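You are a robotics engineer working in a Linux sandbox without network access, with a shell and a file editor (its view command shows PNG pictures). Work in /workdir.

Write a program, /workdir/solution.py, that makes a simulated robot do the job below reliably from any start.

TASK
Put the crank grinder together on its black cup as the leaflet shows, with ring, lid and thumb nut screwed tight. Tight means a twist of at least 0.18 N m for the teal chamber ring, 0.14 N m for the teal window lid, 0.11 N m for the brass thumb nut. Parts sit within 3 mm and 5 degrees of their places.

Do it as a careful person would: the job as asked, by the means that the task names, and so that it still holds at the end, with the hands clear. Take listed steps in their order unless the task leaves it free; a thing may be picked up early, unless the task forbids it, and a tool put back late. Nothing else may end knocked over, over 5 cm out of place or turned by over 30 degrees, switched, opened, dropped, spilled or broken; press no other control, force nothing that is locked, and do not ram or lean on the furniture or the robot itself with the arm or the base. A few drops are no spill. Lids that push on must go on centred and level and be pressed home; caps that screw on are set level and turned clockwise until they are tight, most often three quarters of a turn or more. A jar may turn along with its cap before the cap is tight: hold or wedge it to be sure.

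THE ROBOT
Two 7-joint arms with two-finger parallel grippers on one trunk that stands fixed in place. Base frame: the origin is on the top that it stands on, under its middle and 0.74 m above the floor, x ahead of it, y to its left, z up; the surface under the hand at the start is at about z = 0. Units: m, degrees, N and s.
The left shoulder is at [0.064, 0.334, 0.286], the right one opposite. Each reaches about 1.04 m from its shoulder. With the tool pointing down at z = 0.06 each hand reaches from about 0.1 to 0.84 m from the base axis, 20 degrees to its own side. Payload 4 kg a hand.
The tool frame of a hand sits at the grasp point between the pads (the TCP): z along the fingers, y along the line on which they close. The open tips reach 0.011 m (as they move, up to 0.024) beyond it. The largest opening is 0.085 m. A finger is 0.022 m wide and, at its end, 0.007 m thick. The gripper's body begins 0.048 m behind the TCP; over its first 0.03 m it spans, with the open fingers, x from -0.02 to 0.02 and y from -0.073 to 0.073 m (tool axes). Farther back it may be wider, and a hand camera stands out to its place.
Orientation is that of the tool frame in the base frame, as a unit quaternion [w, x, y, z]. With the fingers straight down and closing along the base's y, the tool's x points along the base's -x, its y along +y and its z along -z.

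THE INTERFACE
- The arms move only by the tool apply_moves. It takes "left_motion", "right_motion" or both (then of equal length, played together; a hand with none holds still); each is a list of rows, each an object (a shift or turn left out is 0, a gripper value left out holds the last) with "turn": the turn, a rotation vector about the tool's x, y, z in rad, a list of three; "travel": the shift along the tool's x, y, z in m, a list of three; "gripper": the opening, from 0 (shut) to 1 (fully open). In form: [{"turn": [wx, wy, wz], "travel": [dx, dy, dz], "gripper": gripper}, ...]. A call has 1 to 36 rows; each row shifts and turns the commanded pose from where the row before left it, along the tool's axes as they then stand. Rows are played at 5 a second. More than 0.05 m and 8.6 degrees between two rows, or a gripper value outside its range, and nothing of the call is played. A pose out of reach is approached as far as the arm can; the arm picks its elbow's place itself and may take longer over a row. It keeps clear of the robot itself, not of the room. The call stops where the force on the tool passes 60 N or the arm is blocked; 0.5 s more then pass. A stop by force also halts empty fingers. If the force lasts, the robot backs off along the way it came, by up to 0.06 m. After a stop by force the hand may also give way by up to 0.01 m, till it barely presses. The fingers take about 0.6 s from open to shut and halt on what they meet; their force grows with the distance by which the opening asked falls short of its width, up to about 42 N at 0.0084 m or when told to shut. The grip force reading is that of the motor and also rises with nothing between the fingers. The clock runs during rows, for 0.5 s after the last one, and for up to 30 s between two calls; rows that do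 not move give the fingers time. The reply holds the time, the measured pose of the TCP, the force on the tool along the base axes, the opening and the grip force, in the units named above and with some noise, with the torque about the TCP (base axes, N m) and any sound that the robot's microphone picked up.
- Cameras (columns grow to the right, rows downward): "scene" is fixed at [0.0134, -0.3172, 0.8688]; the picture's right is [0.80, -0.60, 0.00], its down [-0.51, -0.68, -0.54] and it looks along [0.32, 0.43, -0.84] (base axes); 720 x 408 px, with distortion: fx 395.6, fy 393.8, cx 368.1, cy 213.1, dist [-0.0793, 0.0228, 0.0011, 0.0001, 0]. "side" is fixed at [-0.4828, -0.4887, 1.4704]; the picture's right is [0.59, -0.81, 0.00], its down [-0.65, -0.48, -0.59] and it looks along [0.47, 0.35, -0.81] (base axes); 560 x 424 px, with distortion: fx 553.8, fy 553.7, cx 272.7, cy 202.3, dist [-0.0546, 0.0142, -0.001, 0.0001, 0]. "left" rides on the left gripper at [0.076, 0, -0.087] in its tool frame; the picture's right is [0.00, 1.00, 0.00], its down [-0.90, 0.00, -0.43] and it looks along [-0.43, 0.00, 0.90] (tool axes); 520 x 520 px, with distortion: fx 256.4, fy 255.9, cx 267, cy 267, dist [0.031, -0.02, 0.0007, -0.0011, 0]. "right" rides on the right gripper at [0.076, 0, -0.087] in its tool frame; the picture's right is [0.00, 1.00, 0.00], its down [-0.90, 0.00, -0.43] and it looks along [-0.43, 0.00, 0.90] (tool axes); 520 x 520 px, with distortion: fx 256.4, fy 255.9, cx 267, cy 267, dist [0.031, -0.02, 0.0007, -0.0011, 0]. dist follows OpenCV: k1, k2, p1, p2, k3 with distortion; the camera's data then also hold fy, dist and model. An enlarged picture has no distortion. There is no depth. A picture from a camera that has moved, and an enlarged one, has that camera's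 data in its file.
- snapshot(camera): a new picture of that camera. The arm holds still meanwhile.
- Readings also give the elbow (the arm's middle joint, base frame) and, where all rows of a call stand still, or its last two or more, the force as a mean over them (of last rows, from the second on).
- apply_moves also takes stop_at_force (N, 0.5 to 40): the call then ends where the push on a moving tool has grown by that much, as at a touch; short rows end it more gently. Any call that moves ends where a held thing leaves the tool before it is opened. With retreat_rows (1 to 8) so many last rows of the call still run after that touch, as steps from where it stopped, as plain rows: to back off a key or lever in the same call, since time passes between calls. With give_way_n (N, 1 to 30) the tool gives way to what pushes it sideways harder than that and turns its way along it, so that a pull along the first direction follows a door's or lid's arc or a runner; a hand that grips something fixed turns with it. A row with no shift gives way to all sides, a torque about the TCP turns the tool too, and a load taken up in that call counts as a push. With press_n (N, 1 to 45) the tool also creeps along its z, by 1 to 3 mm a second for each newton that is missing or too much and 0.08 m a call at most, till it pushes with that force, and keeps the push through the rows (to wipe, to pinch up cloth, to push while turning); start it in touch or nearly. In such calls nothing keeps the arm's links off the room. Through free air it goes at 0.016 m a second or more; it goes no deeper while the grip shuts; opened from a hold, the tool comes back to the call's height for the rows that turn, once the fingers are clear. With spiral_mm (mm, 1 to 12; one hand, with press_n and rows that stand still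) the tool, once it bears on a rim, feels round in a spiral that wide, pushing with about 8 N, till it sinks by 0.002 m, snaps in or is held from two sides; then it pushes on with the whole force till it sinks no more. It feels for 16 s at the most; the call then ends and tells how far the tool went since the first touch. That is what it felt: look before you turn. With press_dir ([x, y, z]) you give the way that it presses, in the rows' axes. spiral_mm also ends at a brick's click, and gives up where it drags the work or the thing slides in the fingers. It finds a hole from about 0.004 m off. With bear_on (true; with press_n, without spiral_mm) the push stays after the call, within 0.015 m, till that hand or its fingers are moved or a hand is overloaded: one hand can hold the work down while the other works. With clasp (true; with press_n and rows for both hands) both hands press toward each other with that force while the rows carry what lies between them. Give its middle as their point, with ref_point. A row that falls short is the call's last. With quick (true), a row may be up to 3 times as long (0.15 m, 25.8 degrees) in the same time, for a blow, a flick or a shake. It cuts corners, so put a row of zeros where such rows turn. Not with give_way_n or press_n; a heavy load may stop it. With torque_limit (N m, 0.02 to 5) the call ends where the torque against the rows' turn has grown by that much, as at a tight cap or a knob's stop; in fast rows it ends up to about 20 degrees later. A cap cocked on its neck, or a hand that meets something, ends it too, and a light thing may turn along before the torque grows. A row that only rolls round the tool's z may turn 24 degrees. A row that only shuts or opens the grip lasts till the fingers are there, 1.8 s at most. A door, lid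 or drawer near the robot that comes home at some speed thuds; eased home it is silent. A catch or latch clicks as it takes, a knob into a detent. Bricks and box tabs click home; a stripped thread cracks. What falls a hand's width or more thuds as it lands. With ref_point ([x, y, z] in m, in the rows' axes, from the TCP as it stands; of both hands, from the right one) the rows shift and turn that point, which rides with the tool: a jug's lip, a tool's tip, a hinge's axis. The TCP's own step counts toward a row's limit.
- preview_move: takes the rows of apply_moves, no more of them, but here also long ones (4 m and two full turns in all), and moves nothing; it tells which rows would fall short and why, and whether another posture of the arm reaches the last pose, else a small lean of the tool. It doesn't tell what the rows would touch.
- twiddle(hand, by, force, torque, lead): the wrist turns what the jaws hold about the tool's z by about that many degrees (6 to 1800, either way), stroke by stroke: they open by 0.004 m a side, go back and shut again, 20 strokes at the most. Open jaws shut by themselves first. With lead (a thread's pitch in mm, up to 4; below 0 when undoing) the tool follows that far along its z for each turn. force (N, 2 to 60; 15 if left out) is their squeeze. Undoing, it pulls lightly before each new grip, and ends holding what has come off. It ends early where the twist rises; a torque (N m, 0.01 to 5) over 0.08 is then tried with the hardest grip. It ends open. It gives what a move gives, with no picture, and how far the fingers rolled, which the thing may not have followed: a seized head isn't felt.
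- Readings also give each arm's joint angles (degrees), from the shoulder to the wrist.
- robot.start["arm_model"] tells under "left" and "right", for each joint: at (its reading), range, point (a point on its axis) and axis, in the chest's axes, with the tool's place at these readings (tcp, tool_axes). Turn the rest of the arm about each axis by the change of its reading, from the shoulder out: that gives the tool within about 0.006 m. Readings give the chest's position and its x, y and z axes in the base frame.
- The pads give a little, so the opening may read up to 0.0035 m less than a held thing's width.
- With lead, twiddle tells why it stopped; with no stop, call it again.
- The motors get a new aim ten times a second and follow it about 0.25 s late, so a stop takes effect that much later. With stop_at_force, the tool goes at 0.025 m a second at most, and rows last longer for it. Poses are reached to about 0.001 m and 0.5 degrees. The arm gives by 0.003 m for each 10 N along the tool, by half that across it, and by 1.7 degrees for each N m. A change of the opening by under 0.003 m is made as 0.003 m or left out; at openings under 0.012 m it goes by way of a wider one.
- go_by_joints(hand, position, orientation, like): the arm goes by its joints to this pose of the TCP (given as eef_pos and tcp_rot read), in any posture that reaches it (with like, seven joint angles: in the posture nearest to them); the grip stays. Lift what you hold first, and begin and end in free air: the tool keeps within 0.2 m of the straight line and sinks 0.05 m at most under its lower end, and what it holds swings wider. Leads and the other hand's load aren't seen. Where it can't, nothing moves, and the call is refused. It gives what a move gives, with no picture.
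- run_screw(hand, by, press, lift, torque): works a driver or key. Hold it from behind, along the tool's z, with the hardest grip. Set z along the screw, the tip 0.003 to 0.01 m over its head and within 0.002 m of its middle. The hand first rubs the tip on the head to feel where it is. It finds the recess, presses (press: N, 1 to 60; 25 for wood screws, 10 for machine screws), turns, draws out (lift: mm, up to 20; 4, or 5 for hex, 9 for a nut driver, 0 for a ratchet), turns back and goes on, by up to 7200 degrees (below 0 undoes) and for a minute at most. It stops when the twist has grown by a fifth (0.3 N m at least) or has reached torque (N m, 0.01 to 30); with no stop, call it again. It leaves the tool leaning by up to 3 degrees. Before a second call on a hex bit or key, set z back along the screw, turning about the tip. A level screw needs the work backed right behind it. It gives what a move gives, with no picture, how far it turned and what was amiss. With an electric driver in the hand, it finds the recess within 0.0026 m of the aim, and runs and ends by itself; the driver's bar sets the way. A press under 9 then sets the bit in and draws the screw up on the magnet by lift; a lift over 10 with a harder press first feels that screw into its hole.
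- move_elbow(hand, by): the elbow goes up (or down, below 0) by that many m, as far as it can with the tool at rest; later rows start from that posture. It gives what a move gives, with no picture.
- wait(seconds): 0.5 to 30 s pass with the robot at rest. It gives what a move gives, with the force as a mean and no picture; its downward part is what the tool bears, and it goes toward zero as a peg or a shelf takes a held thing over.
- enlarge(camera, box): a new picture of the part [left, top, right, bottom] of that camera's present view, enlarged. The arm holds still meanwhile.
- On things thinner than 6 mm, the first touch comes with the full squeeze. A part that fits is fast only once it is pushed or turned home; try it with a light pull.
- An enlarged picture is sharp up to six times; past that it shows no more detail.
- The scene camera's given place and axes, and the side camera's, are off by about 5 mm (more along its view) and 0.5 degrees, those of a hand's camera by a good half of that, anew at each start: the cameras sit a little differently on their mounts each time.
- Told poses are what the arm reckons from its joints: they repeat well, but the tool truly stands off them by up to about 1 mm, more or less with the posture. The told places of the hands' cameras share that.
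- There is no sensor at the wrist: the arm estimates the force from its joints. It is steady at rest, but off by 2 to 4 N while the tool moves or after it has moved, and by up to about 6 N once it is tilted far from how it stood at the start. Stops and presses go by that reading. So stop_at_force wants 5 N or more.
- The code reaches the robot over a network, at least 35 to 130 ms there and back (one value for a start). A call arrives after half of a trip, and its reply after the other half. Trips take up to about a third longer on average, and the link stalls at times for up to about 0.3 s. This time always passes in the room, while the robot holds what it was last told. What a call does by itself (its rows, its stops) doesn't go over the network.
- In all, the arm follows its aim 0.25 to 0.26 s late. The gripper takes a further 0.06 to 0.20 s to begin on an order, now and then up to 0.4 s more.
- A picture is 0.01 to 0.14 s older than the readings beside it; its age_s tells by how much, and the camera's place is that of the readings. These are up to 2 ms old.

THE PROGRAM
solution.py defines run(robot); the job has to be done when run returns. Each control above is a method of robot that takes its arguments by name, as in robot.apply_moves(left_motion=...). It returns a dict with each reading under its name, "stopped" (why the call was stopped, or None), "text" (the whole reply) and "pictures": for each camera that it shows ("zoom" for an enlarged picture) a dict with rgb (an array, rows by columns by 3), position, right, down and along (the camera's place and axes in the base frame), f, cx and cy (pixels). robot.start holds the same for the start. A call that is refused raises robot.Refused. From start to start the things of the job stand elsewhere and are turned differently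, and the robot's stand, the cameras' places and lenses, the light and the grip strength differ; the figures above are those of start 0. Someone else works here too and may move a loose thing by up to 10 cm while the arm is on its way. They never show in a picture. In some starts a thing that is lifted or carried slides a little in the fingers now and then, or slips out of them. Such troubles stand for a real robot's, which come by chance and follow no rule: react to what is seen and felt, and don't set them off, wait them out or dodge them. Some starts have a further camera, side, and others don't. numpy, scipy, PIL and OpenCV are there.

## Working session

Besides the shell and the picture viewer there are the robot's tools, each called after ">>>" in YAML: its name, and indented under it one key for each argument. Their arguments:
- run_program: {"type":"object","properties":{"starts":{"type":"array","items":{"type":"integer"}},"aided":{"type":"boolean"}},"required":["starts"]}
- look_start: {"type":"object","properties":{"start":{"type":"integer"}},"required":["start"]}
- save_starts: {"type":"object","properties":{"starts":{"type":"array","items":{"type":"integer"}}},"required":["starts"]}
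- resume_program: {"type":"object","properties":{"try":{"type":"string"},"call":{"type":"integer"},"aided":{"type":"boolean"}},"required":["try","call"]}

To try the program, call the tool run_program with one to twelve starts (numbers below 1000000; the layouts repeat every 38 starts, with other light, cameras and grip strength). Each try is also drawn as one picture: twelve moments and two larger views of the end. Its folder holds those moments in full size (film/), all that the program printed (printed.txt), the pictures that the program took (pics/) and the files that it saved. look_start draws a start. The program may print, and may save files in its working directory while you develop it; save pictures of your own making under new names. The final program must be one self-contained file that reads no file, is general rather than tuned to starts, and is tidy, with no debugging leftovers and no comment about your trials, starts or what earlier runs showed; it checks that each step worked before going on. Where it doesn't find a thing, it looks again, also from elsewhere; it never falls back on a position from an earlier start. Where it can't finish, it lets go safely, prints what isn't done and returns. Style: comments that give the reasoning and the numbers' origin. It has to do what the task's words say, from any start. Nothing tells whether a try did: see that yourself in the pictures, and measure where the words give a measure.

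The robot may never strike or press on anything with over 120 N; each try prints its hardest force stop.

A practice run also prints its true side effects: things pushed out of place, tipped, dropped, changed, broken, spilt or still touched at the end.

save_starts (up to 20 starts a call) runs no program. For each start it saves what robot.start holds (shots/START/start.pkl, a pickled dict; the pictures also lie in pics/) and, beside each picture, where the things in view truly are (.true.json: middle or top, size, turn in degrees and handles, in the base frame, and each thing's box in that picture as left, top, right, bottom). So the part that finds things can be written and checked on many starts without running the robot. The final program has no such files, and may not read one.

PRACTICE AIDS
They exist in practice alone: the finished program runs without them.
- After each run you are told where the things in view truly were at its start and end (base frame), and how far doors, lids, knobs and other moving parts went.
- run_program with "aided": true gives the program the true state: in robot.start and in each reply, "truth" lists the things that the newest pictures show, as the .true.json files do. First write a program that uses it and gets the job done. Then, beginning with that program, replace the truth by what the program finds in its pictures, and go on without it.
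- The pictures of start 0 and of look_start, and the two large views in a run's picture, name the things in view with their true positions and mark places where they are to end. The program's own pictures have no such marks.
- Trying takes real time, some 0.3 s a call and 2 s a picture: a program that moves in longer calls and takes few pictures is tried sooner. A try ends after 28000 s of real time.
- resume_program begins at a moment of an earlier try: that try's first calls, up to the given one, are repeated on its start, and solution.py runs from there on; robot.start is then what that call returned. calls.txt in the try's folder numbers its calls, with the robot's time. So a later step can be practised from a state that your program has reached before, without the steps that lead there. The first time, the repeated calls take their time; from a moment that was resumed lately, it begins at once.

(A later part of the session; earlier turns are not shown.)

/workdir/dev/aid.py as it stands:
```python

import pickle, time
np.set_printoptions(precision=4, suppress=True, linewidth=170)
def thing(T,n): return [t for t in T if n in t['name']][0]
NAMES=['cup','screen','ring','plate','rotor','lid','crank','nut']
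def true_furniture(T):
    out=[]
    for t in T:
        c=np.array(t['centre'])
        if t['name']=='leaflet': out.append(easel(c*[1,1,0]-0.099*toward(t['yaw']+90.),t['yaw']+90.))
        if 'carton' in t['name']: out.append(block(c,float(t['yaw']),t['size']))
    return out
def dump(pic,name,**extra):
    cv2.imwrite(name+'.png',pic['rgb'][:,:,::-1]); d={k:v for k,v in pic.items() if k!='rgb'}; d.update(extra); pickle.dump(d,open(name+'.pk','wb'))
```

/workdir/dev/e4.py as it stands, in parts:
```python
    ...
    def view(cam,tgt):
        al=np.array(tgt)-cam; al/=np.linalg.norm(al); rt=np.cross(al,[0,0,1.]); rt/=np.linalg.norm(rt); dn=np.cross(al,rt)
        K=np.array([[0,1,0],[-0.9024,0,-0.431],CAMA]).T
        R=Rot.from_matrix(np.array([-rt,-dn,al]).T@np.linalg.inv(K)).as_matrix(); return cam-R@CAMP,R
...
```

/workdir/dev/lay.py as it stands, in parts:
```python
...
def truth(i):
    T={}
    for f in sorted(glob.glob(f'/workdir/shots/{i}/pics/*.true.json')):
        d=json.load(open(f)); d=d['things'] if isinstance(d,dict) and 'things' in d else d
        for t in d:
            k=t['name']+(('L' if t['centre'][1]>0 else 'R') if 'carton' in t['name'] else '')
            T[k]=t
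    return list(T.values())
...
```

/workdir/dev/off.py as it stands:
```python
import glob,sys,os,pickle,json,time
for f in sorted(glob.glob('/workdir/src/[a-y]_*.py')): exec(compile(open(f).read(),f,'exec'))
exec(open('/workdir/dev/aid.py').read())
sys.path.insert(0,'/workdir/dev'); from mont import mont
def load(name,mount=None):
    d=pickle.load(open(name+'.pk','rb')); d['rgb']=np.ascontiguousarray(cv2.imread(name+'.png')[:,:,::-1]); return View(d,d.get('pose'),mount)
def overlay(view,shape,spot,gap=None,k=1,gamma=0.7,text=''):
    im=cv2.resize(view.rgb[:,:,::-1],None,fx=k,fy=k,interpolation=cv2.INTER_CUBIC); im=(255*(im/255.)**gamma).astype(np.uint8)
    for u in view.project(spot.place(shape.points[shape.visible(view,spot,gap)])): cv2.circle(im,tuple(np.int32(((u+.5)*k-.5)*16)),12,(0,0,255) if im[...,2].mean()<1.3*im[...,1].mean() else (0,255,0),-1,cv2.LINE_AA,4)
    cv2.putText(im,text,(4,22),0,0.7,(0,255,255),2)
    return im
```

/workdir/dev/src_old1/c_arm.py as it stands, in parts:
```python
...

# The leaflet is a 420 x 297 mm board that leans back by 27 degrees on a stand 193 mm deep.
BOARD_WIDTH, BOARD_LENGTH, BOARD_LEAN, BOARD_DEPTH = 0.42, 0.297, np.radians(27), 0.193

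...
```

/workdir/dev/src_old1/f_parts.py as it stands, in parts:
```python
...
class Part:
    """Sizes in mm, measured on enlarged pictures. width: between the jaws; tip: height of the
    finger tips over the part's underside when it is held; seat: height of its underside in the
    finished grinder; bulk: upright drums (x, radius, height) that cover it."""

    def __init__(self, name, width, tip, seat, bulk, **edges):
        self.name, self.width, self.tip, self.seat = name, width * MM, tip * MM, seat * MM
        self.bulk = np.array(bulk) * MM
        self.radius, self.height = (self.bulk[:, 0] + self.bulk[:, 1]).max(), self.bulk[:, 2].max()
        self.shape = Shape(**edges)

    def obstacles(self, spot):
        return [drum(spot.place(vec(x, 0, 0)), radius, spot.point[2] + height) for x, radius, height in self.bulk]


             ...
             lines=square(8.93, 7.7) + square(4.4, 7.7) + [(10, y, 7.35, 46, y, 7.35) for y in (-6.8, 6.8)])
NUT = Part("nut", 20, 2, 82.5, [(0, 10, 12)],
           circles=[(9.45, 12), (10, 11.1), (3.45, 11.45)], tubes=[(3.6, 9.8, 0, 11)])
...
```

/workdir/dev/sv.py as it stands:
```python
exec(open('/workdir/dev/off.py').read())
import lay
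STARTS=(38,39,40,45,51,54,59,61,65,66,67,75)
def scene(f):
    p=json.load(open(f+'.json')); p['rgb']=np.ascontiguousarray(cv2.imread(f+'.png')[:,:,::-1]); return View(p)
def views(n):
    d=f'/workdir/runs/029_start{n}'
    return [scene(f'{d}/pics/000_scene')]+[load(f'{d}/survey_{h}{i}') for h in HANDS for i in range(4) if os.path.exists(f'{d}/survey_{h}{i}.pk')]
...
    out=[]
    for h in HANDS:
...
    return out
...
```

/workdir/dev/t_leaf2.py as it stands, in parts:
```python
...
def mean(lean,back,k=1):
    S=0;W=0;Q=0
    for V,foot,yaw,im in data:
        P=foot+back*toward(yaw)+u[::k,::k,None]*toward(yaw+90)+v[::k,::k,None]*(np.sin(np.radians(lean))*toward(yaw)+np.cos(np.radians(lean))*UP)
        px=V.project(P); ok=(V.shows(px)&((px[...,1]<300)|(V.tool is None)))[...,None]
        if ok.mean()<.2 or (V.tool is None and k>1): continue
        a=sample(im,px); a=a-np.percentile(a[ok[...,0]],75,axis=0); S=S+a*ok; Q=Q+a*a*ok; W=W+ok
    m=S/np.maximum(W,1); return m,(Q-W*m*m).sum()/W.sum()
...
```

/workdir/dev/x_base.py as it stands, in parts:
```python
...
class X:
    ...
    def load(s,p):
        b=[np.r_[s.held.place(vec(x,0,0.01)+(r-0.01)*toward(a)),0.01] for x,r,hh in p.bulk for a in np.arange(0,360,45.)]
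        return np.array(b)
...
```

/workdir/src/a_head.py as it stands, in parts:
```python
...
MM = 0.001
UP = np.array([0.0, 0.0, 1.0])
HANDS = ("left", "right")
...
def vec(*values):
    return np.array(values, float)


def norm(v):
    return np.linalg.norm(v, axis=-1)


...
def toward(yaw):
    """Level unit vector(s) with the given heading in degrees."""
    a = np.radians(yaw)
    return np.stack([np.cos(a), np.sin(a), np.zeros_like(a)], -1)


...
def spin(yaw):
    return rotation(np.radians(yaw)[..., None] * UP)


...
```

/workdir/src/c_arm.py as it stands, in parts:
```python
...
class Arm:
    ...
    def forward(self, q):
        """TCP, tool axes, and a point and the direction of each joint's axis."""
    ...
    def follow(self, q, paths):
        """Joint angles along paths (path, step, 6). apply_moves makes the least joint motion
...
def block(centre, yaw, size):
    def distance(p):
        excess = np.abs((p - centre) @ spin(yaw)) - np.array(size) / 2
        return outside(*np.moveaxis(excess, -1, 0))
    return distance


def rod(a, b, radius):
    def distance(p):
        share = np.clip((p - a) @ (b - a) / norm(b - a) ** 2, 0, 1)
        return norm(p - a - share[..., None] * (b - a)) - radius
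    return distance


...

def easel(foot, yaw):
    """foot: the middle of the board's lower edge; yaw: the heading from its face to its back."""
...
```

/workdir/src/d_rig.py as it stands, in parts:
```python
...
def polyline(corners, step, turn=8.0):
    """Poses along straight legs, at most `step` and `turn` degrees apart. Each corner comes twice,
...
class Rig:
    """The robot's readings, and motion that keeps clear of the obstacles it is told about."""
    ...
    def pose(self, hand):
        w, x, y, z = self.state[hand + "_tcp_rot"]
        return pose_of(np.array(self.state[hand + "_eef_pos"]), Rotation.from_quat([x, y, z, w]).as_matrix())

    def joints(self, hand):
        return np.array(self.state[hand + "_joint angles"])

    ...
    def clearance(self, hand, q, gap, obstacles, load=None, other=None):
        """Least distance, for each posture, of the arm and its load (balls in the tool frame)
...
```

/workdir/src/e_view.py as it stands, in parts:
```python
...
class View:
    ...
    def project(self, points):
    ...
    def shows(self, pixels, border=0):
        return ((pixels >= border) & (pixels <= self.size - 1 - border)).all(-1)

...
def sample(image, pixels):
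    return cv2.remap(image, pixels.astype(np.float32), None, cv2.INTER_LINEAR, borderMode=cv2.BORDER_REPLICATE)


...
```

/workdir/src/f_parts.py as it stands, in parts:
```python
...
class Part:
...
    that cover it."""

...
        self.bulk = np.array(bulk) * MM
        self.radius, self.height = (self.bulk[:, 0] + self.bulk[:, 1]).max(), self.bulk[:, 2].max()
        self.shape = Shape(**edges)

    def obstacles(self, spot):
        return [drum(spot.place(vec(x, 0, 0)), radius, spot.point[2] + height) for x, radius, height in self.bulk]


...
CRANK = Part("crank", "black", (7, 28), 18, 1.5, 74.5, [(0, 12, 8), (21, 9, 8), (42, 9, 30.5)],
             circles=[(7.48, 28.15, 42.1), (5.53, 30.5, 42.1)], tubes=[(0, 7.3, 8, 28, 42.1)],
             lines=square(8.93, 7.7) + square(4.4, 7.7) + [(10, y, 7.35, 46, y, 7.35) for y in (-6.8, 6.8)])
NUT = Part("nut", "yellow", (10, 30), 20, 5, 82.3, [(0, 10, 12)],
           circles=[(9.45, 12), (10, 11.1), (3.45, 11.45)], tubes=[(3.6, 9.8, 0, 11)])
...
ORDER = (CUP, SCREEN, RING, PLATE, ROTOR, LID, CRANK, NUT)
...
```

View /tmp/m.png

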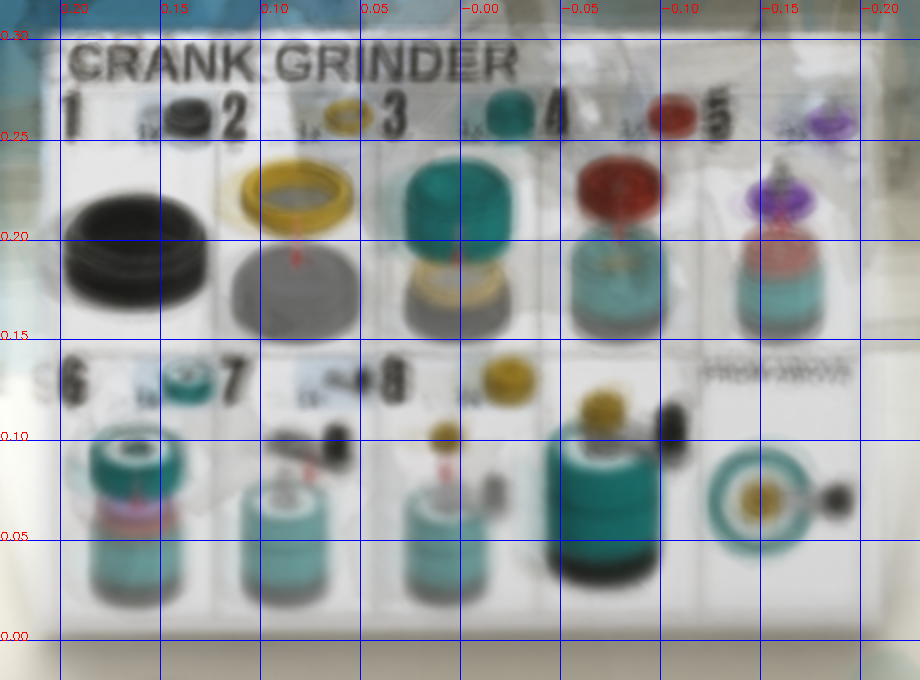

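```bash
cd /workdir && python3 - <<'E'
import re
p='src/c_arm.py'; s=open(p).read()
s=s.replace("""# The leaflet is a 420 x 297 mm board that leans back by 27 degrees on a stand 193 mm deep.
BOARD_WIDTH, BOARD_LENGTH, BOARD_LEAN, BOARD_DEPTH = 0.42, 0.297, np.radians(27), 0.193""",
"""# The leaflet is an A3 board that leans back by 30 degrees on a stand 7 mm thick and 196 mm deep.
BOARD_WIDTH, BOARD_LENGTH, BOARD_LEAN, BOARD_DEPTH = 0.42, 0.304, np.radians(30), 0.196""")
open(p,'w').write(s)
p='src/e_view.py'; s=open(p).read()
open(p,'w').write(s)
p='src/f_parts.py'; s=open(p).read()
s=s.replace("def __init__(self, name, width, tip, seat, bulk, **edges):\n        self.name, self.width, self.tip, self.seat = name, width * MM, tip * MM, seat * MM",
"def __init__(self, name, colour, patch, width, tip, seat, bulk, **edges):\n        self.name, self.colour, self.patch = name, colour, np.array(patch) * MM\n        self.width, self.tip, self.seat = width * MM, tip * MM, seat * MM")
s=s.replace('"""Sizes in mm, measured on enlarged pictures. width: between the jaws; tip: height of the\n    finger tips over the part\'s underside when it is held; seat: height of its underside in the\n    finished grinder; bulk: upright drums (x, radius, height) that cover it."""',
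'"""Sizes in mm, measured on enlarged pictures. patch: least and greatest breadth of its patch of\n    colour; width: between the jaws; tip: height of the finger tips over its underside when it is\n    held; seat: height of its underside in the finished grinder; bulk: drums (x, radius, height)\n    that cover it."""')
for n,c,pa in (("cup","black",(42,80)),("screen","yellow",(36,66)),("ring","teal",(42,80)),("plate","red",(36,66)),("rotor","purple",(28,58)),("lid","teal",(42,80)),("crank","black",(7,28)),("nut","yellow",(10,30))):
    s=s.replace(f'Part("{n}", ',f'Part("{n}", "{c}", {pa}, ')
s=s.replace('20, 2, 82.5,','20, 5, 82.3,')
open(p,'w').write(s)
p='dev/aid.py'; s=open(p).read(); s=s.replace('0.0965','0.099'); open(p,'w').write(s)
E
cat > src/h_survey.py <<'E'


# ---------------------------------------------------------------- finding things from afar

# The table is charted in cells of 2 mm, as far as the arms can reach down on it.
CELL = 0.002
CHART = np.stack(np.meshgrid(np.arange(-0.36, 0.86, CELL), np.arange(-0.8, 0.8, CELL), [0.0], indexing="ij"), -1)[:, :, 0]

# The coloured drawings on the leaflet: mm to the left of its middle, and up from its foot.
DRAWINGS = {"black": [(163, 194), (137, 261), (62, 97), (-106, 103), (-71, 33), (-188, 69)],
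            "yellow": [(81, 233), (-24, 130), (7, 101), (-71, 113), (-150, 69)],
            "teal": [(1, 214), (-25, 261), (162, 78), (-71, 66), (162, 42), (88, 44), (7, 43), (-79, 176), (-160, 172)],
            "red": [(-80, 226), (-106, 261)], "purple": [(-160, 219)]}
CARTON_HEIGHT = 0.09


class Overview:
    """A wide picture sorted by colour. `arms` are obstacles for the arms as they then stood."""

    def __init__(self, view, arms):
        self.view, self.arms = view, arms
        image = np.log(cv2.GaussianBlur(view.rgb.astype(np.float32), (0, 0), 0.7) + 4)
        # Colours count relative to the table's, which takes out the light and the camera's cast.
        near = CHART[::5, ::5][(np.abs(CHART[::5, ::5] - vec(0.25, 0, 0)) < vec(0.3, 0.45, 1)).all(-1)]
        pixels, covered = self.place(near)
        table = sample(image, pixels[covered][None])[0] if covered.sum() > 50 else image.reshape(-1, 3)
        r, g, b = np.moveaxis(image - np.median(table, 0), -1, 0)
        masks = {"teal": (g - r > 0.3) & (b - g < 0.4), "red": r - g > 0.7, "purple": (b - g > 0.55) & (r - g > 0.1),
                 "yellow": (g - b > 0.5) & (np.abs(r - g) < 0.4),
                 "black": (np.maximum(np.maximum(r, g), b) < -0.8) & (np.abs(r - g) < 0.3) & (np.abs(g - b) < 0.45),
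                 "carton": (r - b > 0.2) & (r - b < 1.0) & (r - g > 0.03) & (r - g < 0.45) & (r > -0.7)}
        self.masks = {colour: mask.astype(np.float32) for colour, mask in masks.items()}

    def place(self, points):
        """The pixels of the points, and which are in the picture. The open fingers begin at 58 %
        of a hand camera's height."""
        pixels = self.view.project(points)
        last = self.view.size[1] * (1.0 if self.view.tool is None else 0.58)
        return pixels, self.view.shows(pixels) & (pixels[..., 1] < last)

    def chart(self, colour, height):
        """The colour's mask laid out on the level at that height, and where the picture covers it."""
        pixels, covered = self.place(CHART + height * UP)
        return (sample(self.masks[colour], pixels) > 0.5) & covered, covered

    def sees(self, point, furniture):
        """Whether a part's breadth about the point is in the picture and in plain sight."""
        points = point + 0.02 * toward(np.arange(0, 360, 90.0))
        lines = points + np.linspace(0, 1, 60)[:, None, None] * (self.view.origin - points)
        return self.place(points)[1].all() and all(thing(lines).min() > 0 for thing in furniture + self.arms)

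    def patches(self, part, furniture):
        """Middles of the patches in plain sight that have the part's colour and breadth."""
        mask = cv2.morphologyEx(self.chart(part.colour, 0.55 * part.height)[0].astype(np.uint8), cv2.MORPH_CLOSE, np.ones((3, 3)))
        found = []
        for outline in cv2.findContours(mask, cv2.RETR_EXTERNAL, cv2.CHAIN_APPROX_SIMPLE)[0]:
            (column, row), sides, _ = cv2.minAreaRect(outline)
            short, long = (np.sort(sides) + 1) * CELL
            point = CHART[0, 0] + CELL * vec(row, column, 0)
            # A slanting view draws a patch out by up to the part's height.
            if part.patch[0] < short < part.patch[1] and long < part.patch[1] + part.height:
                if self.sees(point + 0.55 * part.height * UP, furniture):
                    found.append(point)
        return found


def find_leaflet(overviews):
    """The easel whose drawings fall on their colours in most pictures, and how many do."""
    def score(feet, yaw, blurred):
        total = np.zeros(len(feet))
        slope = np.sin(BOARD_LEAN) * toward(yaw) + np.cos(BOARD_LEAN) * UP
        for overview, masks in zip(overviews, blurred):
            facing = (feet - overview.view.origin) @ np.cross(slope, toward(yaw + 90.0)) < -0.05
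            for colour, places in DRAWINGS.items():
                pixels, covered = overview.place(feet[:, None] + MM * np.array(places) @ np.array([toward(yaw + 90.0), slope]))
                total += (sample(masks[colour], pixels) * covered).sum(1) * facing
        return total

    foot, yaw = vec(0.45, 0, 0), 0.0
    for blur, span, step, turns in ((2, vec(0.4, 0.6), 0.012, np.arange(-100, 101, 4.0)),
                                    (4, vec(0.02, 0.02), 0.002, np.arange(-6, 6.1, 0.75))):
        blurred = [{colour: cv2.GaussianBlur(o.masks[colour], (0, 0), blur) for colour in DRAWINGS} for o in overviews]
        feet = foot + np.stack(np.meshgrid(*(np.arange(-s, s, step) for s in span), [0.0]), -1).reshape(-1, 3)
        scores = np.array([score(feet, yaw + turn, blurred) for turn in turns])
        i, j = np.unravel_index(scores.argmax(), scores.shape)
        foot, yaw = feet[j], yaw + turns[i]
    return foot, yaw, scores.max()


def find_cartons(overviews, furniture):
    """Centre, yaw and size of boxes round the cells that have a carton's colour, at the height
    of its top, in most of the pictures that see them."""
    votes, voters = np.zeros((2,) + CHART.shape[:2])
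    coarse = CHART[4::8, 4::8] + CARTON_HEIGHT * UP
    for overview in overviews:
        mask, covered = overview.chart("carton", CARTON_HEIGHT)
        lines = coarse + np.linspace(0, 0.8, 16)[:, None, None, None] * (overview.view.origin - coarse)
        free = np.min([thing(lines).min(0) for thing in furniture + overview.arms], 0)
        covered &= cv2.resize(free, CHART.shape[1::-1]) > 0.01
        votes, voters = votes + (mask & covered), voters + covered
    mask = cv2.morphologyEx((votes > 0.7 * voters).astype(np.uint8), cv2.MORPH_CLOSE, np.ones((5, 5)))
    boxes = []
    for outline in cv2.findContours(cv2.morphologyEx(mask, cv2.MORPH_OPEN, np.ones((15, 15))), cv2.RETR_EXTERNAL, cv2.CHAIN_APPROX_SIMPLE)[0]:
        (column, row), (width, depth), angle = cv2.minAreaRect(outline)
        if width * depth * CELL ** 2 > 0.006:
            boxes.append((CHART[0, 0] + vec(row * CELL, column * CELL, CARTON_HEIGHT / 2), -angle, (depth * CELL, width * CELL, CARTON_HEIGHT)))
    return boxes


def candidates(part, overviews, furniture):
    """Places of the part's patches, best first: those on which the pictures agree."""
    patches = [np.array(overview.patches(part, furniture)).reshape(-1, 3) for overview in overviews]
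    rated = []
    for point in np.concatenate(patches):
        near = [found[norm(found - point) < 0.022] for found in patches]
        middle = np.concatenate(near).mean(0)
        against = sum(len(found) == 0 and o.sees(middle + 0.55 * part.height * UP, furniture) for found, o in zip(near, overviews))
        rated.append((sum(len(found) > 0 for found in near) - 0.7 * against, middle))
    places = []
    for rating, point in sorted(rated, key=lambda pair: -pair[0]):
        if all(norm(point - place) > 0.025 for _, place in places):
            places.append((rating, point))
    return places
E
cat >> dev/sv.py <<'E'
class FakeRobot:
    def __init__(s,n): s.start=pickle.load(open(f'/workdir/shots/{n%38}/start.pkl','rb'))
def limbs(rig,joints,but=None):
    out=[]
    for h in HANDS:
        tcp,_,P,_=rig.arms[h].forward(np.array(joints[h]))
        out+=[rod(rig.arms[h].shoulder,P[3],0.05),rod(P[3],P[5],0.045)]+[rod(P[5],tcp,0.06)]*(h!=but)
    return out
def overviews(n):
    rig=Rig(FakeRobot(n)); O=[]
    for i,V in enumerate(views(n)):
        J=V.picture.get('joints') or {h:rig.joints(h) for h in HANDS}
        O.append(Overview(V,limbs(rig,J,None if i==0 else HANDS[(i-1)//4])))
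    return rig,O
E
cat > dev/t_sv.py <<'E'
exec(open('/workdir/dev/sv.py').read())
for n in ([int(a) for a in sys.argv[1:]] or STARTS):
    T=lay.truth(n%38); t0=time.time(); rig,O=overviews(n)
    tt=thing(T,'leaflet'); y0=tt['yaw']+90.; f0=np.array(tt['centre'])*[1,1,0]-0.099*toward(y0)
    foot,yaw,sc=find_leaflet(O); t1=time.time()
    print(n,'leaflet',((foot-f0)@spin(y0)*1000)[:2].round(),round(yaw-y0,1),round(sc,1),'t',round(t1-t0,1))
    F=[easel(foot,yaw)]+rig.body
    B=find_cartons(O,F); t2=time.time()
    print('   cartons',[(c[:2].round(3).tolist(),round(y),np.round(s[:2],3).tolist()) for c,y,s in B],'true',[(t['centre'][:2],t['yaw']) for t in T if 'carton' in t['name']],round(t2-t1,1))
    F+=[block(*b) for b in B]; s=''
    for p in ORDER:
        t=thing(T,p.name); c=np.array(t['centre'])*[1,1,0]+(0.0215*toward(t['yaw']) if p is CRANK else 0)
        C=candidates(p,O,F); s+=f' {p.name}:'+','.join(f'{r:.1f}@{norm(q-c)*1000:.0f}' for r,q in C[:3])
    print('  ',s,round(time.time()-t2,1))
E
python3 dev/t_sv.py
```

```text
38 leaflet [0. 2.] -0.5 40.5 t 8.6
   cartons [([0.302, -0.37], -88, [0.124, 0.197]), ([0.301, 0.62], -3, [0.198, 0.148])] true [([0.3, 0.63], -93.0), ([0.3, -0.37], -87.0)] 1.0
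    cup:6.0@1 screen:-1.8@2 ring:6.0@152,4.0@0 plate:5.0@1 rotor:6.0@3 lid:6.0@1,4.0@151 crank:6.0@265,4.0@2,-1.1@129 nut:4.0@2,1.6@392,-1.1@82 3.3
39 leaflet [-2. -1.] 0.2 36.0 t 7.2
   cartons [([0.351, 0.574], -4, [0.199, 0.135]), ([0.348, -0.418], -88, [0.125, 0.198])] true [([0.35, 0.58], -93.0)] 0.9
    cup:4.0@3 screen:4.0@2 ring:7.0@305,5.0@2,-3.2@276 plate:5.0@5 rotor:3.0@7 lid:8.0@2,5.0@299 crank:5.0@263,4.0@3,1.6@83 nut:4.0@1,-1.8@529 3.1
40 leaflet [1. 1.] -0.2 40.0 t 7.7
   cartons [([0.268, 0.479], -3, [0.178, 0.132]), ([0.257, -0.512], -88, [0.117, 0.21]), ([-0.166, -0.273], -79, [0.08, 0.193])] true [([0.25, 0.48], -93.0)] 0.9
    cup:5.0@3 screen:2.3@3 ring:7.0@2,3.0@196 plate:6.0@2 rotor:5.0@13 lid:7.0@197,3.0@3 crank:5.3@2,2.0@423,1.9@258 nut:7.0@2,0.2@99,-1.5@119 3.5
45 leaflet [-2. -2.] 0.2 30.3 t 7.6
   cartons [([0.778, 0.468], -90, [0.264, 0.084]), ([0.814, -0.462], -55, [0.221, 0.095]), ([0.396, 0.428], -3, [0.19, 0.129]), ([0.4, -0.561], -90, [0.134, 0.2])] true [([0.4, -0.57], -87.0), ([0.4, 0.43], -93.0)] 0.8
    cup:5.0@3 screen:4.0@3 ring:3.0@4,3.0@535 plate:3.0@2 rotor:3.0@5 lid:3.0@537,3.0@3 crank:4.0@4,3.0@487,2.0@964 nut:2.3@3 3.0
51 leaflet [1. 1.] 2.0 33.0 t 8.0
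   cartons [([0.824, 0.285], -90, [0.162, 0.068]), ([0.504, -0.217], -42, [0.148, 0.203]), ([-0.131, 0.49], -16, [0.074, 0.121])] true [([0.509, -0.226], -42.0)] 0.9
    cup:3.0@4 screen:4.0@5 ring:7.0@6,5.0@285 plate:3.0@6 rotor:7.0@5 lid:7.0@290,5.0@4 crank:4.0@3,3.3@144,1.3@326 nut:4.0@4,1.0@475,-1.1@326 3.5
54 leaflet [ 1. -0.] 0.5 35.0 t 7.9
   cartons [([0.303, 0.671], -3, [0.192, 0.04]), ([0.304, -0.371], -87, [0.134, 0.194]), ([0.3, 0.576], -3, [0.2, 0.064])] true [([0.3, 0.63], -93.0), ([0.3, -0.37], -87.0)] 0.9
    cup:6.0@1 screen:6.0@1 ring:4.0@2,4.0@203 plate:7.0@0,-1.1@144 rotor:4.0@5 lid:4.0@207,4.0@2 crank:4.0@584,2.0@7,0.6@379 nut:4.0@3 3.1
59 leaflet [-2.  2.] -0.5 49.4 t 8.0
   cartons [([0.251, 0.482], -4, [0.206, 0.13]), ([0.254, -0.519], -87, [0.132, 0.212])] true [([0.25, 0.48], -93.0)] 1.0
    cup:7.0@3 screen:3.0@4 ring:7.0@354,5.0@3 plate:4.0@3 rotor:4.0@2 lid:7.0@4,5.0@350 crank:7.0@85,6.0@3,1.6@272 nut:4.0@3 3.9
61 leaflet [-1.  2.] -0.2 43.8 t 7.3
   cartons [([0.256, -0.368], -88, [0.124, 0.201]), ([0.257, 0.621], -1, [0.21, 0.146])] true [([0.25, 0.63], -93.0)] 0.9
    cup:6.0@2 screen:4.0@2 ring:4.0@2,2.0@386 plate:7.0@2 rotor:3.3@1,-1.8@41 lid:4.0@383,2.0@4 crank:4.0@1,2.0@598,1.0@691 nut:7.0@2 2.8
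65 leaflet [-0.  4.] 0.2 39.2 t 7.4
   cartons [([0.786, 0.308], 0, [0.144, 0.396]), ([0.213, 0.534], -5, [0.215, 0.128]), ([0.207, -0.472], -87, [0.133, 0.221])] true [([0.2, 0.53], -93.0)] 1.1
    cup:7.0@6 screen:4.0@5 ring:4.0@194,3.0@5 plate:4.0@7 rotor:1.3@14,-0.4@25 lid:4.0@7,3.0@183 crank:4.0@484,4.0@8,1.3@305 nut:3.0@2 3.7
66 leaflet [-2.  4.] -0.2 27.5 t 7.5
   cartons [([0.512, 0.732], -90, [0.132, 0.124]), ([0.542, -0.262], -42, [0.128, 0.199]), ([-0.102, 0.489], -5, [0.214, 0.109])] true [([0.544, -0.262], -42.0)] 1.0
    cup:7.0@1 screen:4.0@1 ring:4.0@2,4.0@285,-3.2@139 plate:5.0@2,-1.1@100 rotor:4.0@10 lid:4.0@286,4.0@1,-1.5@368 crank:4.3@3,2.3@323,2.3@242 nut:1.3@4,-1.1@279,-2.5@369 3.1
67 leaflet [3. 0.] 0.0 36.8 t 7.9
   cartons [([0.31, 0.332], -3, [0.184, 0.132]), ([0.309, -0.653], -87, [0.148, 0.193])] true [([0.3, 0.33], -93.0)] 0.9
    cup:5.0@5 screen:4.0@4 ring:4.0@602,3.0@10 plate:5.0@6 rotor:2.3@10,-1.1@34 lid:4.0@6,3.0@597 crank:4.0@6,4.0@242,2.3@374 nut:3.0@10,1.0@1226 3.3
75 leaflet [3. 2.] -0.8 26.5 t 5.2
   cartons [([0.791, -0.254], -90, [0.152, 0.134]), ([0.768, 0.041], -90, [0.242, 0.16]), ([0.269, -0.392], -90, [0.16, 0.19])] true [([0.25, -0.42], -87.0)] 0.6
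    cup:4.0@10,1.0@675 screen:1.0@21 ring:1.3@6,1.3@199,0.3@29 plate:5.0@6,1.0@370 rotor:1.0@33,0.3@16 lid:3.0@11,2.0@183 crank:3.0@300,1.3@6,1.0@784 nut:0.3@5 2.1
```

```bash
cd /workdir && cat > dev/t_mask.py <<'E'
exec(open('/workdir/dev/sv.py').read())
ims=[]
col=dict(carton=(0,100,255),teal=(255,255,0),red=(0,0,255),purple=(255,0,200),yellow=(0,255,255),black=(255,0,0))
for a in sys.argv[1:]:
    n,ks=a.split(':'); rig,O=overviews(int(n))
    for k in ks:
        o=O[int(k)]; im=(o.view.rgb[:,:,::-1]*0.6).astype(np.uint8)
        for c,v in col.items(): im[o.masks[c]>0]=v
        ims.append(im[:310,:520] if k!='0' else cv2.resize(im,(520,310)))
while len(ims)%3: ims.append(ims[0]*0)
cv2.imwrite('/tmp/m.png',np.vstack([np.hstack(ims[i:i+3]) for i in range(0,len(ims),3)]))
E
python3 dev/t_mask.py 38:134 54:134 45:478
```

```text
(no output)
```

View /tmp/m.png

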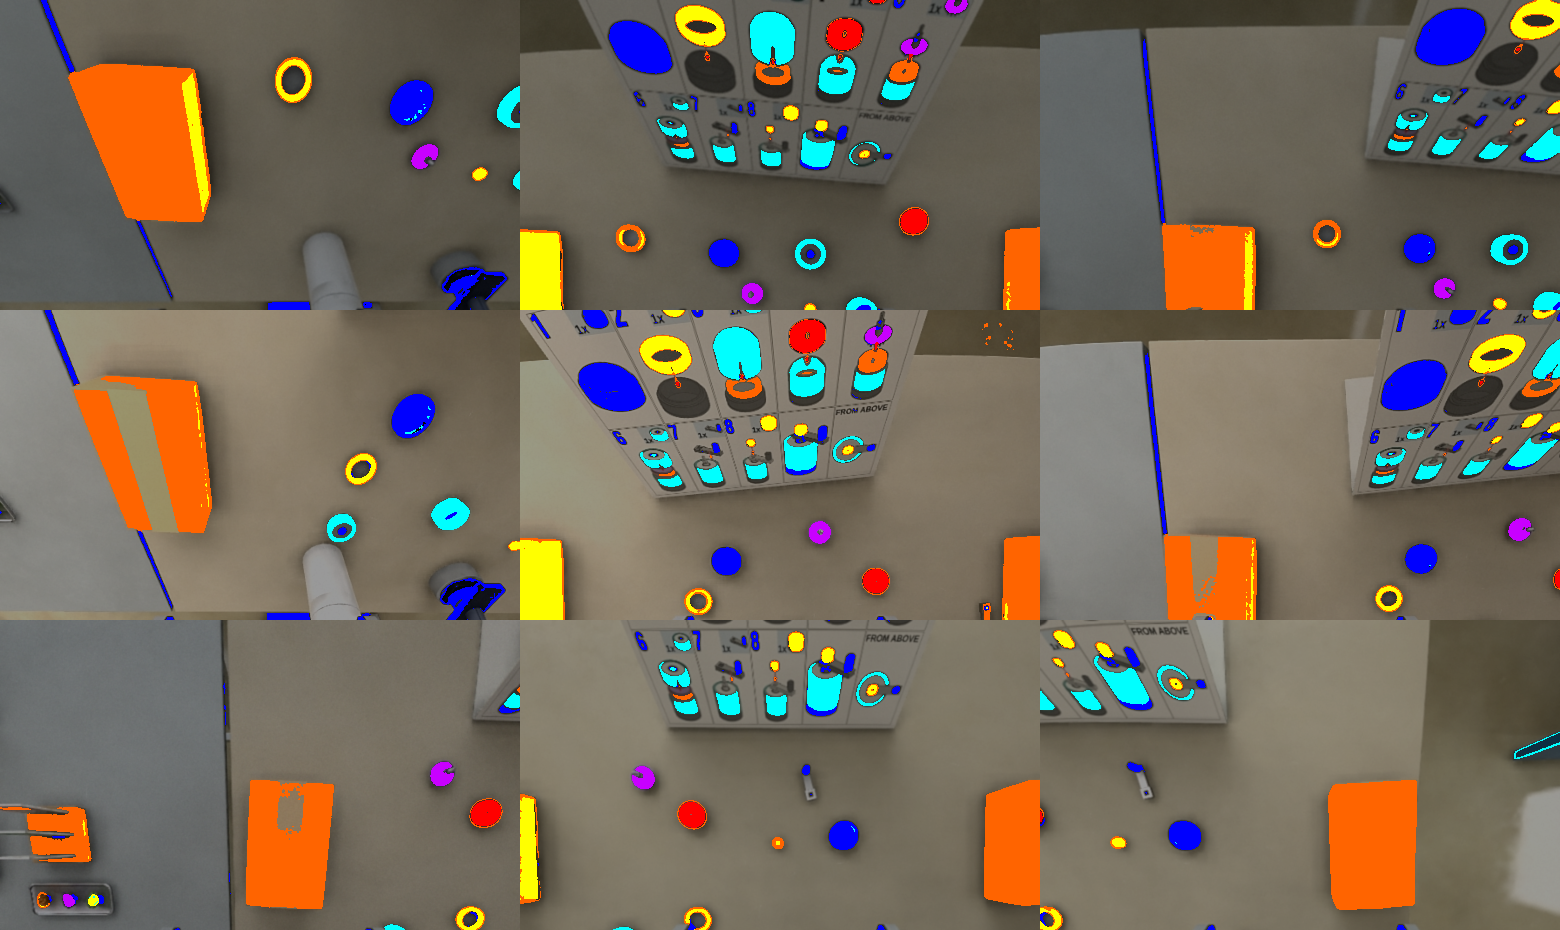

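```bash
cd /workdir && python3 - <<'E'
p='src/h_survey.py'; s=open(p).read()
s=s.replace('"yellow": (g - b > 0.5) & (np.abs(r - g) < 0.4),','"yellow": (g - b > 0.3) & (np.abs(r - g) < 0.4),')
s=s.replace('0.55 * part.height','part.patch[2]')
s=s.replace("""    mask = cv2.morphologyEx((votes > 0.7 * voters).astype(np.uint8), cv2.MORPH_CLOSE, np.ones((5, 5)))
    boxes = []
    for outline in cv2.findContours(cv2.morphologyEx(mask, cv2.MORPH_OPEN, np.ones((15, 15))), cv2.RETR_EXTERNAL, cv2.CHAIN_APPROX_SIMPLE)[0]:
""","""    mask = ((votes > 0.7 * voters) & (CHART[..., 0] < 0.7)).astype(np.uint8)
    # Specks go first; then the 48 mm tape, which bright light bleaches, is bridged.
    for operation, cells in ((cv2.MORPH_OPEN, 9), (cv2.MORPH_CLOSE, 31)):
        mask = cv2.morphologyEx(mask, operation, np.ones((cells, cells)))
    boxes = []
    for outline in cv2.findContours(mask, cv2.RETR_EXTERNAL, cv2.CHAIN_APPROX_SIMPLE)[0]:
""")
open(p,'w').write(s)
p='src/f_parts.py'; s=open(p).read()
for n,c,pa,h in (("cup","black",(42,80),11),("screen","yellow",(36,66),8),("ring","teal",(42,80),17),("plate","red",(36,66),10),("rotor","purple",(28,58),9),("lid","teal",(42,80),13),("crank","black",(7,28),20),("nut","yellow",(10,30),7)):
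    s=s.replace(f'Part("{n}", "{c}", {pa}, ',f'Part("{n}", "{c}", {pa+(h,)}, ')
s=s.replace("patch: least and greatest breadth of its patch of\n    colour;","patch: least and greatest breadth of its patch of\n    colour, and that patch's height;")
open(p,'w').write(s)
E
python3 dev/t_sv.py | grep -v leaflet | sed 's/true.*//' | cut -c1-230
cat > dev/t_start.py <<'E'
exec(open('/workdir/dev/sv.py').read())
for n in range(38):
    g=Rig(FakeRobot(n)); F=true_furniture(lay.truth(n)); s=f'{n}'
    for h in HANDS:
        p=g.pose(h); q=g.joints(h); up=polyline([p,np.r_[p[:2],max(0.315,p[2]),p[3:]]],0.02); J=g.arms[h].follow(q,up[None])[0]
        s+=f' | {p[:3].round(2)} y{p[3]:.0f} l{norm(p[4:]):.0f} q3 {q[2]:.0f} q4 {q[3]:.0f}>{J[-1,3]:.0f} cl {g.clearance(h,q,.085,F):.3f}'
    if n%3==0 or n==37: print(s)
E
python3 dev/t_start.py
```

```text
   cartons [([0.302, -0.37], -88, [0.124, 0.197]), ([0.301, 0.62], -3, [0.198, 0.148])] 
    cup:6.0@1 screen:5.0@3 ring:6.0@152,4.0@1 plate:5.0@1 rotor:6.0@1 lid:6.0@1,4.0@151 crank:6.0@265,4.0@2,-1.1@119 nut:4.0@2,2.3@93 3.4
   cartons [([0.351, 0.573], -4, [0.199, 0.134]), ([0.348, -0.417], -87, [0.125, 0.198])] 
    cup:4.0@3 screen:4.0@3 ring:7.0@305,5.0@2,-3.2@277 plate:5.0@5 rotor:3.0@5 lid:8.0@2,5.0@299 crank:5.0@264,4.0@3,1.6@84 nut:4.0@1,1.6@538 3.2
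   cartons [([0.257, -0.512], -87, [0.116, 0.21]), ([0.253, 0.479], -3, [0.208, 0.131]), ([-0.18, -0.28], -72, [0.078, 0.234])] 
    cup:5.0@3 screen:2.3@2,-3.2@359 ring:7.0@3,3.0@196 plate:6.0@2 rotor:5.0@3 lid:7.0@197,3.0@3 crank:3.6@3,2.0@423,1.9@257 nut:7.0@2,5.3@104,-3.2@325 3.5
   cartons [([0.396, 0.428], -3, [0.19, 0.129]), ([0.401, -0.561], -90, [0.134, 0.202])] 
    cup:5.0@3 screen:4.0@2 ring:3.0@4,3.0@536 plate:3.0@2 rotor:3.0@2 lid:3.0@537,3.0@3 crank:4.0@5,3.0@486,2.0@961 nut:4.0@3,3.0@324,0.3@902 3.5
   cartons [([0.504, -0.217], -42, [0.148, 0.203]), ([-0.13, 0.484], -16, [0.079, 0.149])] 
    cup:3.0@3 screen:4.0@5 ring:7.0@6,5.0@285 plate:3.0@7 rotor:7.0@4 lid:7.0@290,5.0@4 crank:4.0@4,3.3@143,1.3@323 nut:4.0@4,3.6@153,-1.1@359 3.7
   cartons [([0.304, -0.371], -87, [0.134, 0.194]), ([0.302, 0.617], -3, [0.2, 0.146])] 
    cup:6.0@1 screen:6.0@1 ring:4.0@1,4.0@203 plate:7.0@0,-1.1@145 rotor:4.0@2 lid:4.0@207,4.0@2 crank:4.0@584,2.0@8,0.6@380 nut:4.0@3,0.6@218 3.1
   cartons [([0.251, 0.482], -4, [0.206, 0.129]), ([0.254, -0.518], -87, [0.131, 0.211])] 
    cup:7.0@4 screen:3.0@3 ring:7.0@354,5.0@2 plate:4.0@3 rotor:4.0@3 lid:7.0@4,5.0@349 crank:7.0@84,6.0@3,-0.1@272 nut:4.0@3,-0.1@380,-3.2@89 3.9
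   cartons [([0.256, -0.369], -88, [0.123, 0.2]), ([0.257, 0.62], -3, [0.21, 0.146])] 
    cup:6.0@2 screen:4.0@1 ring:4.0@2,2.0@387 plate:6.0@3 rotor:5.0@2 lid:4.0@383,2.0@4 crank:4.0@2,2.0@597,1.0@688 nut:7.0@3,0.6@219,-0.8@71 3.0
   cartons [([0.213, 0.532], -4, [0.215, 0.129]), ([0.207, -0.471], -86, [0.131, 0.221])] 
    cup:7.0@6 screen:4.0@5,0.3@723 ring:4.0@193,3.0@5 plate:4.0@7 rotor:3.0@7 lid:4.0@7,3.0@183 crank:4.0@484,4.0@10,1.3@304 nut:3.0@2,1.3@323,1.0@863 3.1
   cartons [([0.542, -0.262], -42, [0.128, 0.199]), ([-0.102, 0.491], -6, [0.238, 0.112])] 
    cup:7.0@1 screen:4.0@1 ring:4.0@1,4.0@285,-3.2@136 plate:5.0@1,-1.1@102 rotor:4.0@1 lid:4.0@286,4.0@0,-1.5@368 crank:4.3@3,2.3@321,2.3@241 nut:1.3@4,0.6@285,-2.5@370 2.8
   cartons [([0.311, 0.332], -3, [0.184, 0.13]), ([0.31, -0.652], -88, [0.149, 0.19])] 
    cup:5.0@5 screen:4.0@4 ring:4.0@602,3.0@10 plate:5.0@6 rotor:4.0@7 lid:4.0@6,3.0@597 crank:4.0@7,4.0@242,2.3@373 nut:3.0@10,1.3@87,1.0@1226 2.9
   cartons [([0.27, -0.391], -90, [0.158, 0.192])] 
    cup:4.0@10,1.0@675 screen:1.0@22,1.0@1045 ring:3.0@10,1.3@197 plate:5.0@7,1.0@369 rotor:2.0@14 lid:3.0@11,3.0@188 crank:3.0@299,1.3@7,1.0@661 nut:0.3@5,0.3@260 2.1
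0 | [0.49 0.35 0.26] y180 l0 q3 75 q4 93>86 cl 0.138 | [ 0.53 -0.1   0.24] y180 l0 q3 -33 q4 73>63 cl 0.062
3 | [0.46 0.51 0.31] y180 l0 q3 49 q4 85>84 cl 0.208 | [0.38 0.03 0.34] y180 l0 q3 -1 q4 71>71 cl 0.220
6 | [0.43 0.17 0.27] y-180 l0 q3 -30 q4 96>90 cl 0.222 | [ 0.5  -0.21  0.25] y180 l0 q3 -57 q4 87>78 cl 0.195
9 | [0.43 0.16 0.29] y-180 l0 q3 -42 q4 91>88 cl 0.200 | [ 0.42 -0.19  0.35] y180 l0 q3 -48 q4 87>87 cl 0.200
12 | [0.45 0.1  0.24] y180 l0 q3 -30 q4 90>80 cl 0.227 | [ 0.47 -0.27  0.33] y-180 l0 q3 -79 q4 84>85 cl 0.227
15 | [0.49 0.23 0.24] y180 l0 q3 -48 q4 91>81 cl 0.103 | [ 0.44 -0.14  0.31] y180 l0 q3 -37 q4 85>85 cl 0.193
18 | [0.48 0.26 0.32] y180 l0 q3 -58 q4 84>84 cl 0.212 | [ 0.43 -0.17  0.3 ] y180 l0 q3 -45 q4 91>89 cl 0.249
21 | [0.49 0.41 0.27] y180 l0 q3 40 q4 91>84 cl 0.173 | [ 0.45 -0.09  0.26] y180 l0 q3 -29 q4 85>79 cl 0.099
24 | [0.44 0.12 0.24] y180 l0 q3 -31 q4 92>82 cl 0.238 | [ 0.47 -0.27  0.27] y180 l0 q3 -82 q4 92>86 cl 0.225
27 | [0.42 0.35 0.31] y180 l0 q3 -88 q4 97>95 cl 0.132 | [ 0.37 -0.05  0.34] y180 l0 q3 -8 q4 82>82 cl 0.193
30 | [0.43 0.17 0.26] y-180 l0 q3 -43 q4 97>89 cl 0.236 | [ 0.49 -0.24  0.31] y180 l0 q3 -66 q4 83>82 cl 0.237
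33 | [0.52 0.17 0.24] y180 l0 q3 -42 q4 83>73 cl 0.097 | [ 0.49 -0.23  0.29] y180 l0 q3 -65 q4 84>81 cl 0.154
36 | [0.41 0.21 0.33] y-180 l0 q3 -39 q4 92>92 cl 0.177 | [ 0.44 -0.12  0.33] y180 l0 q3 -28 q4 80>80 cl 0.177
37 | [ 0.54 -0.05  0.34] y180 l0 q3 -15 q4 28>29 cl 0.091 | [ 0.51 -0.51  0.28] y180 l0 q3 48 q4 79>74 cl 0.237
```

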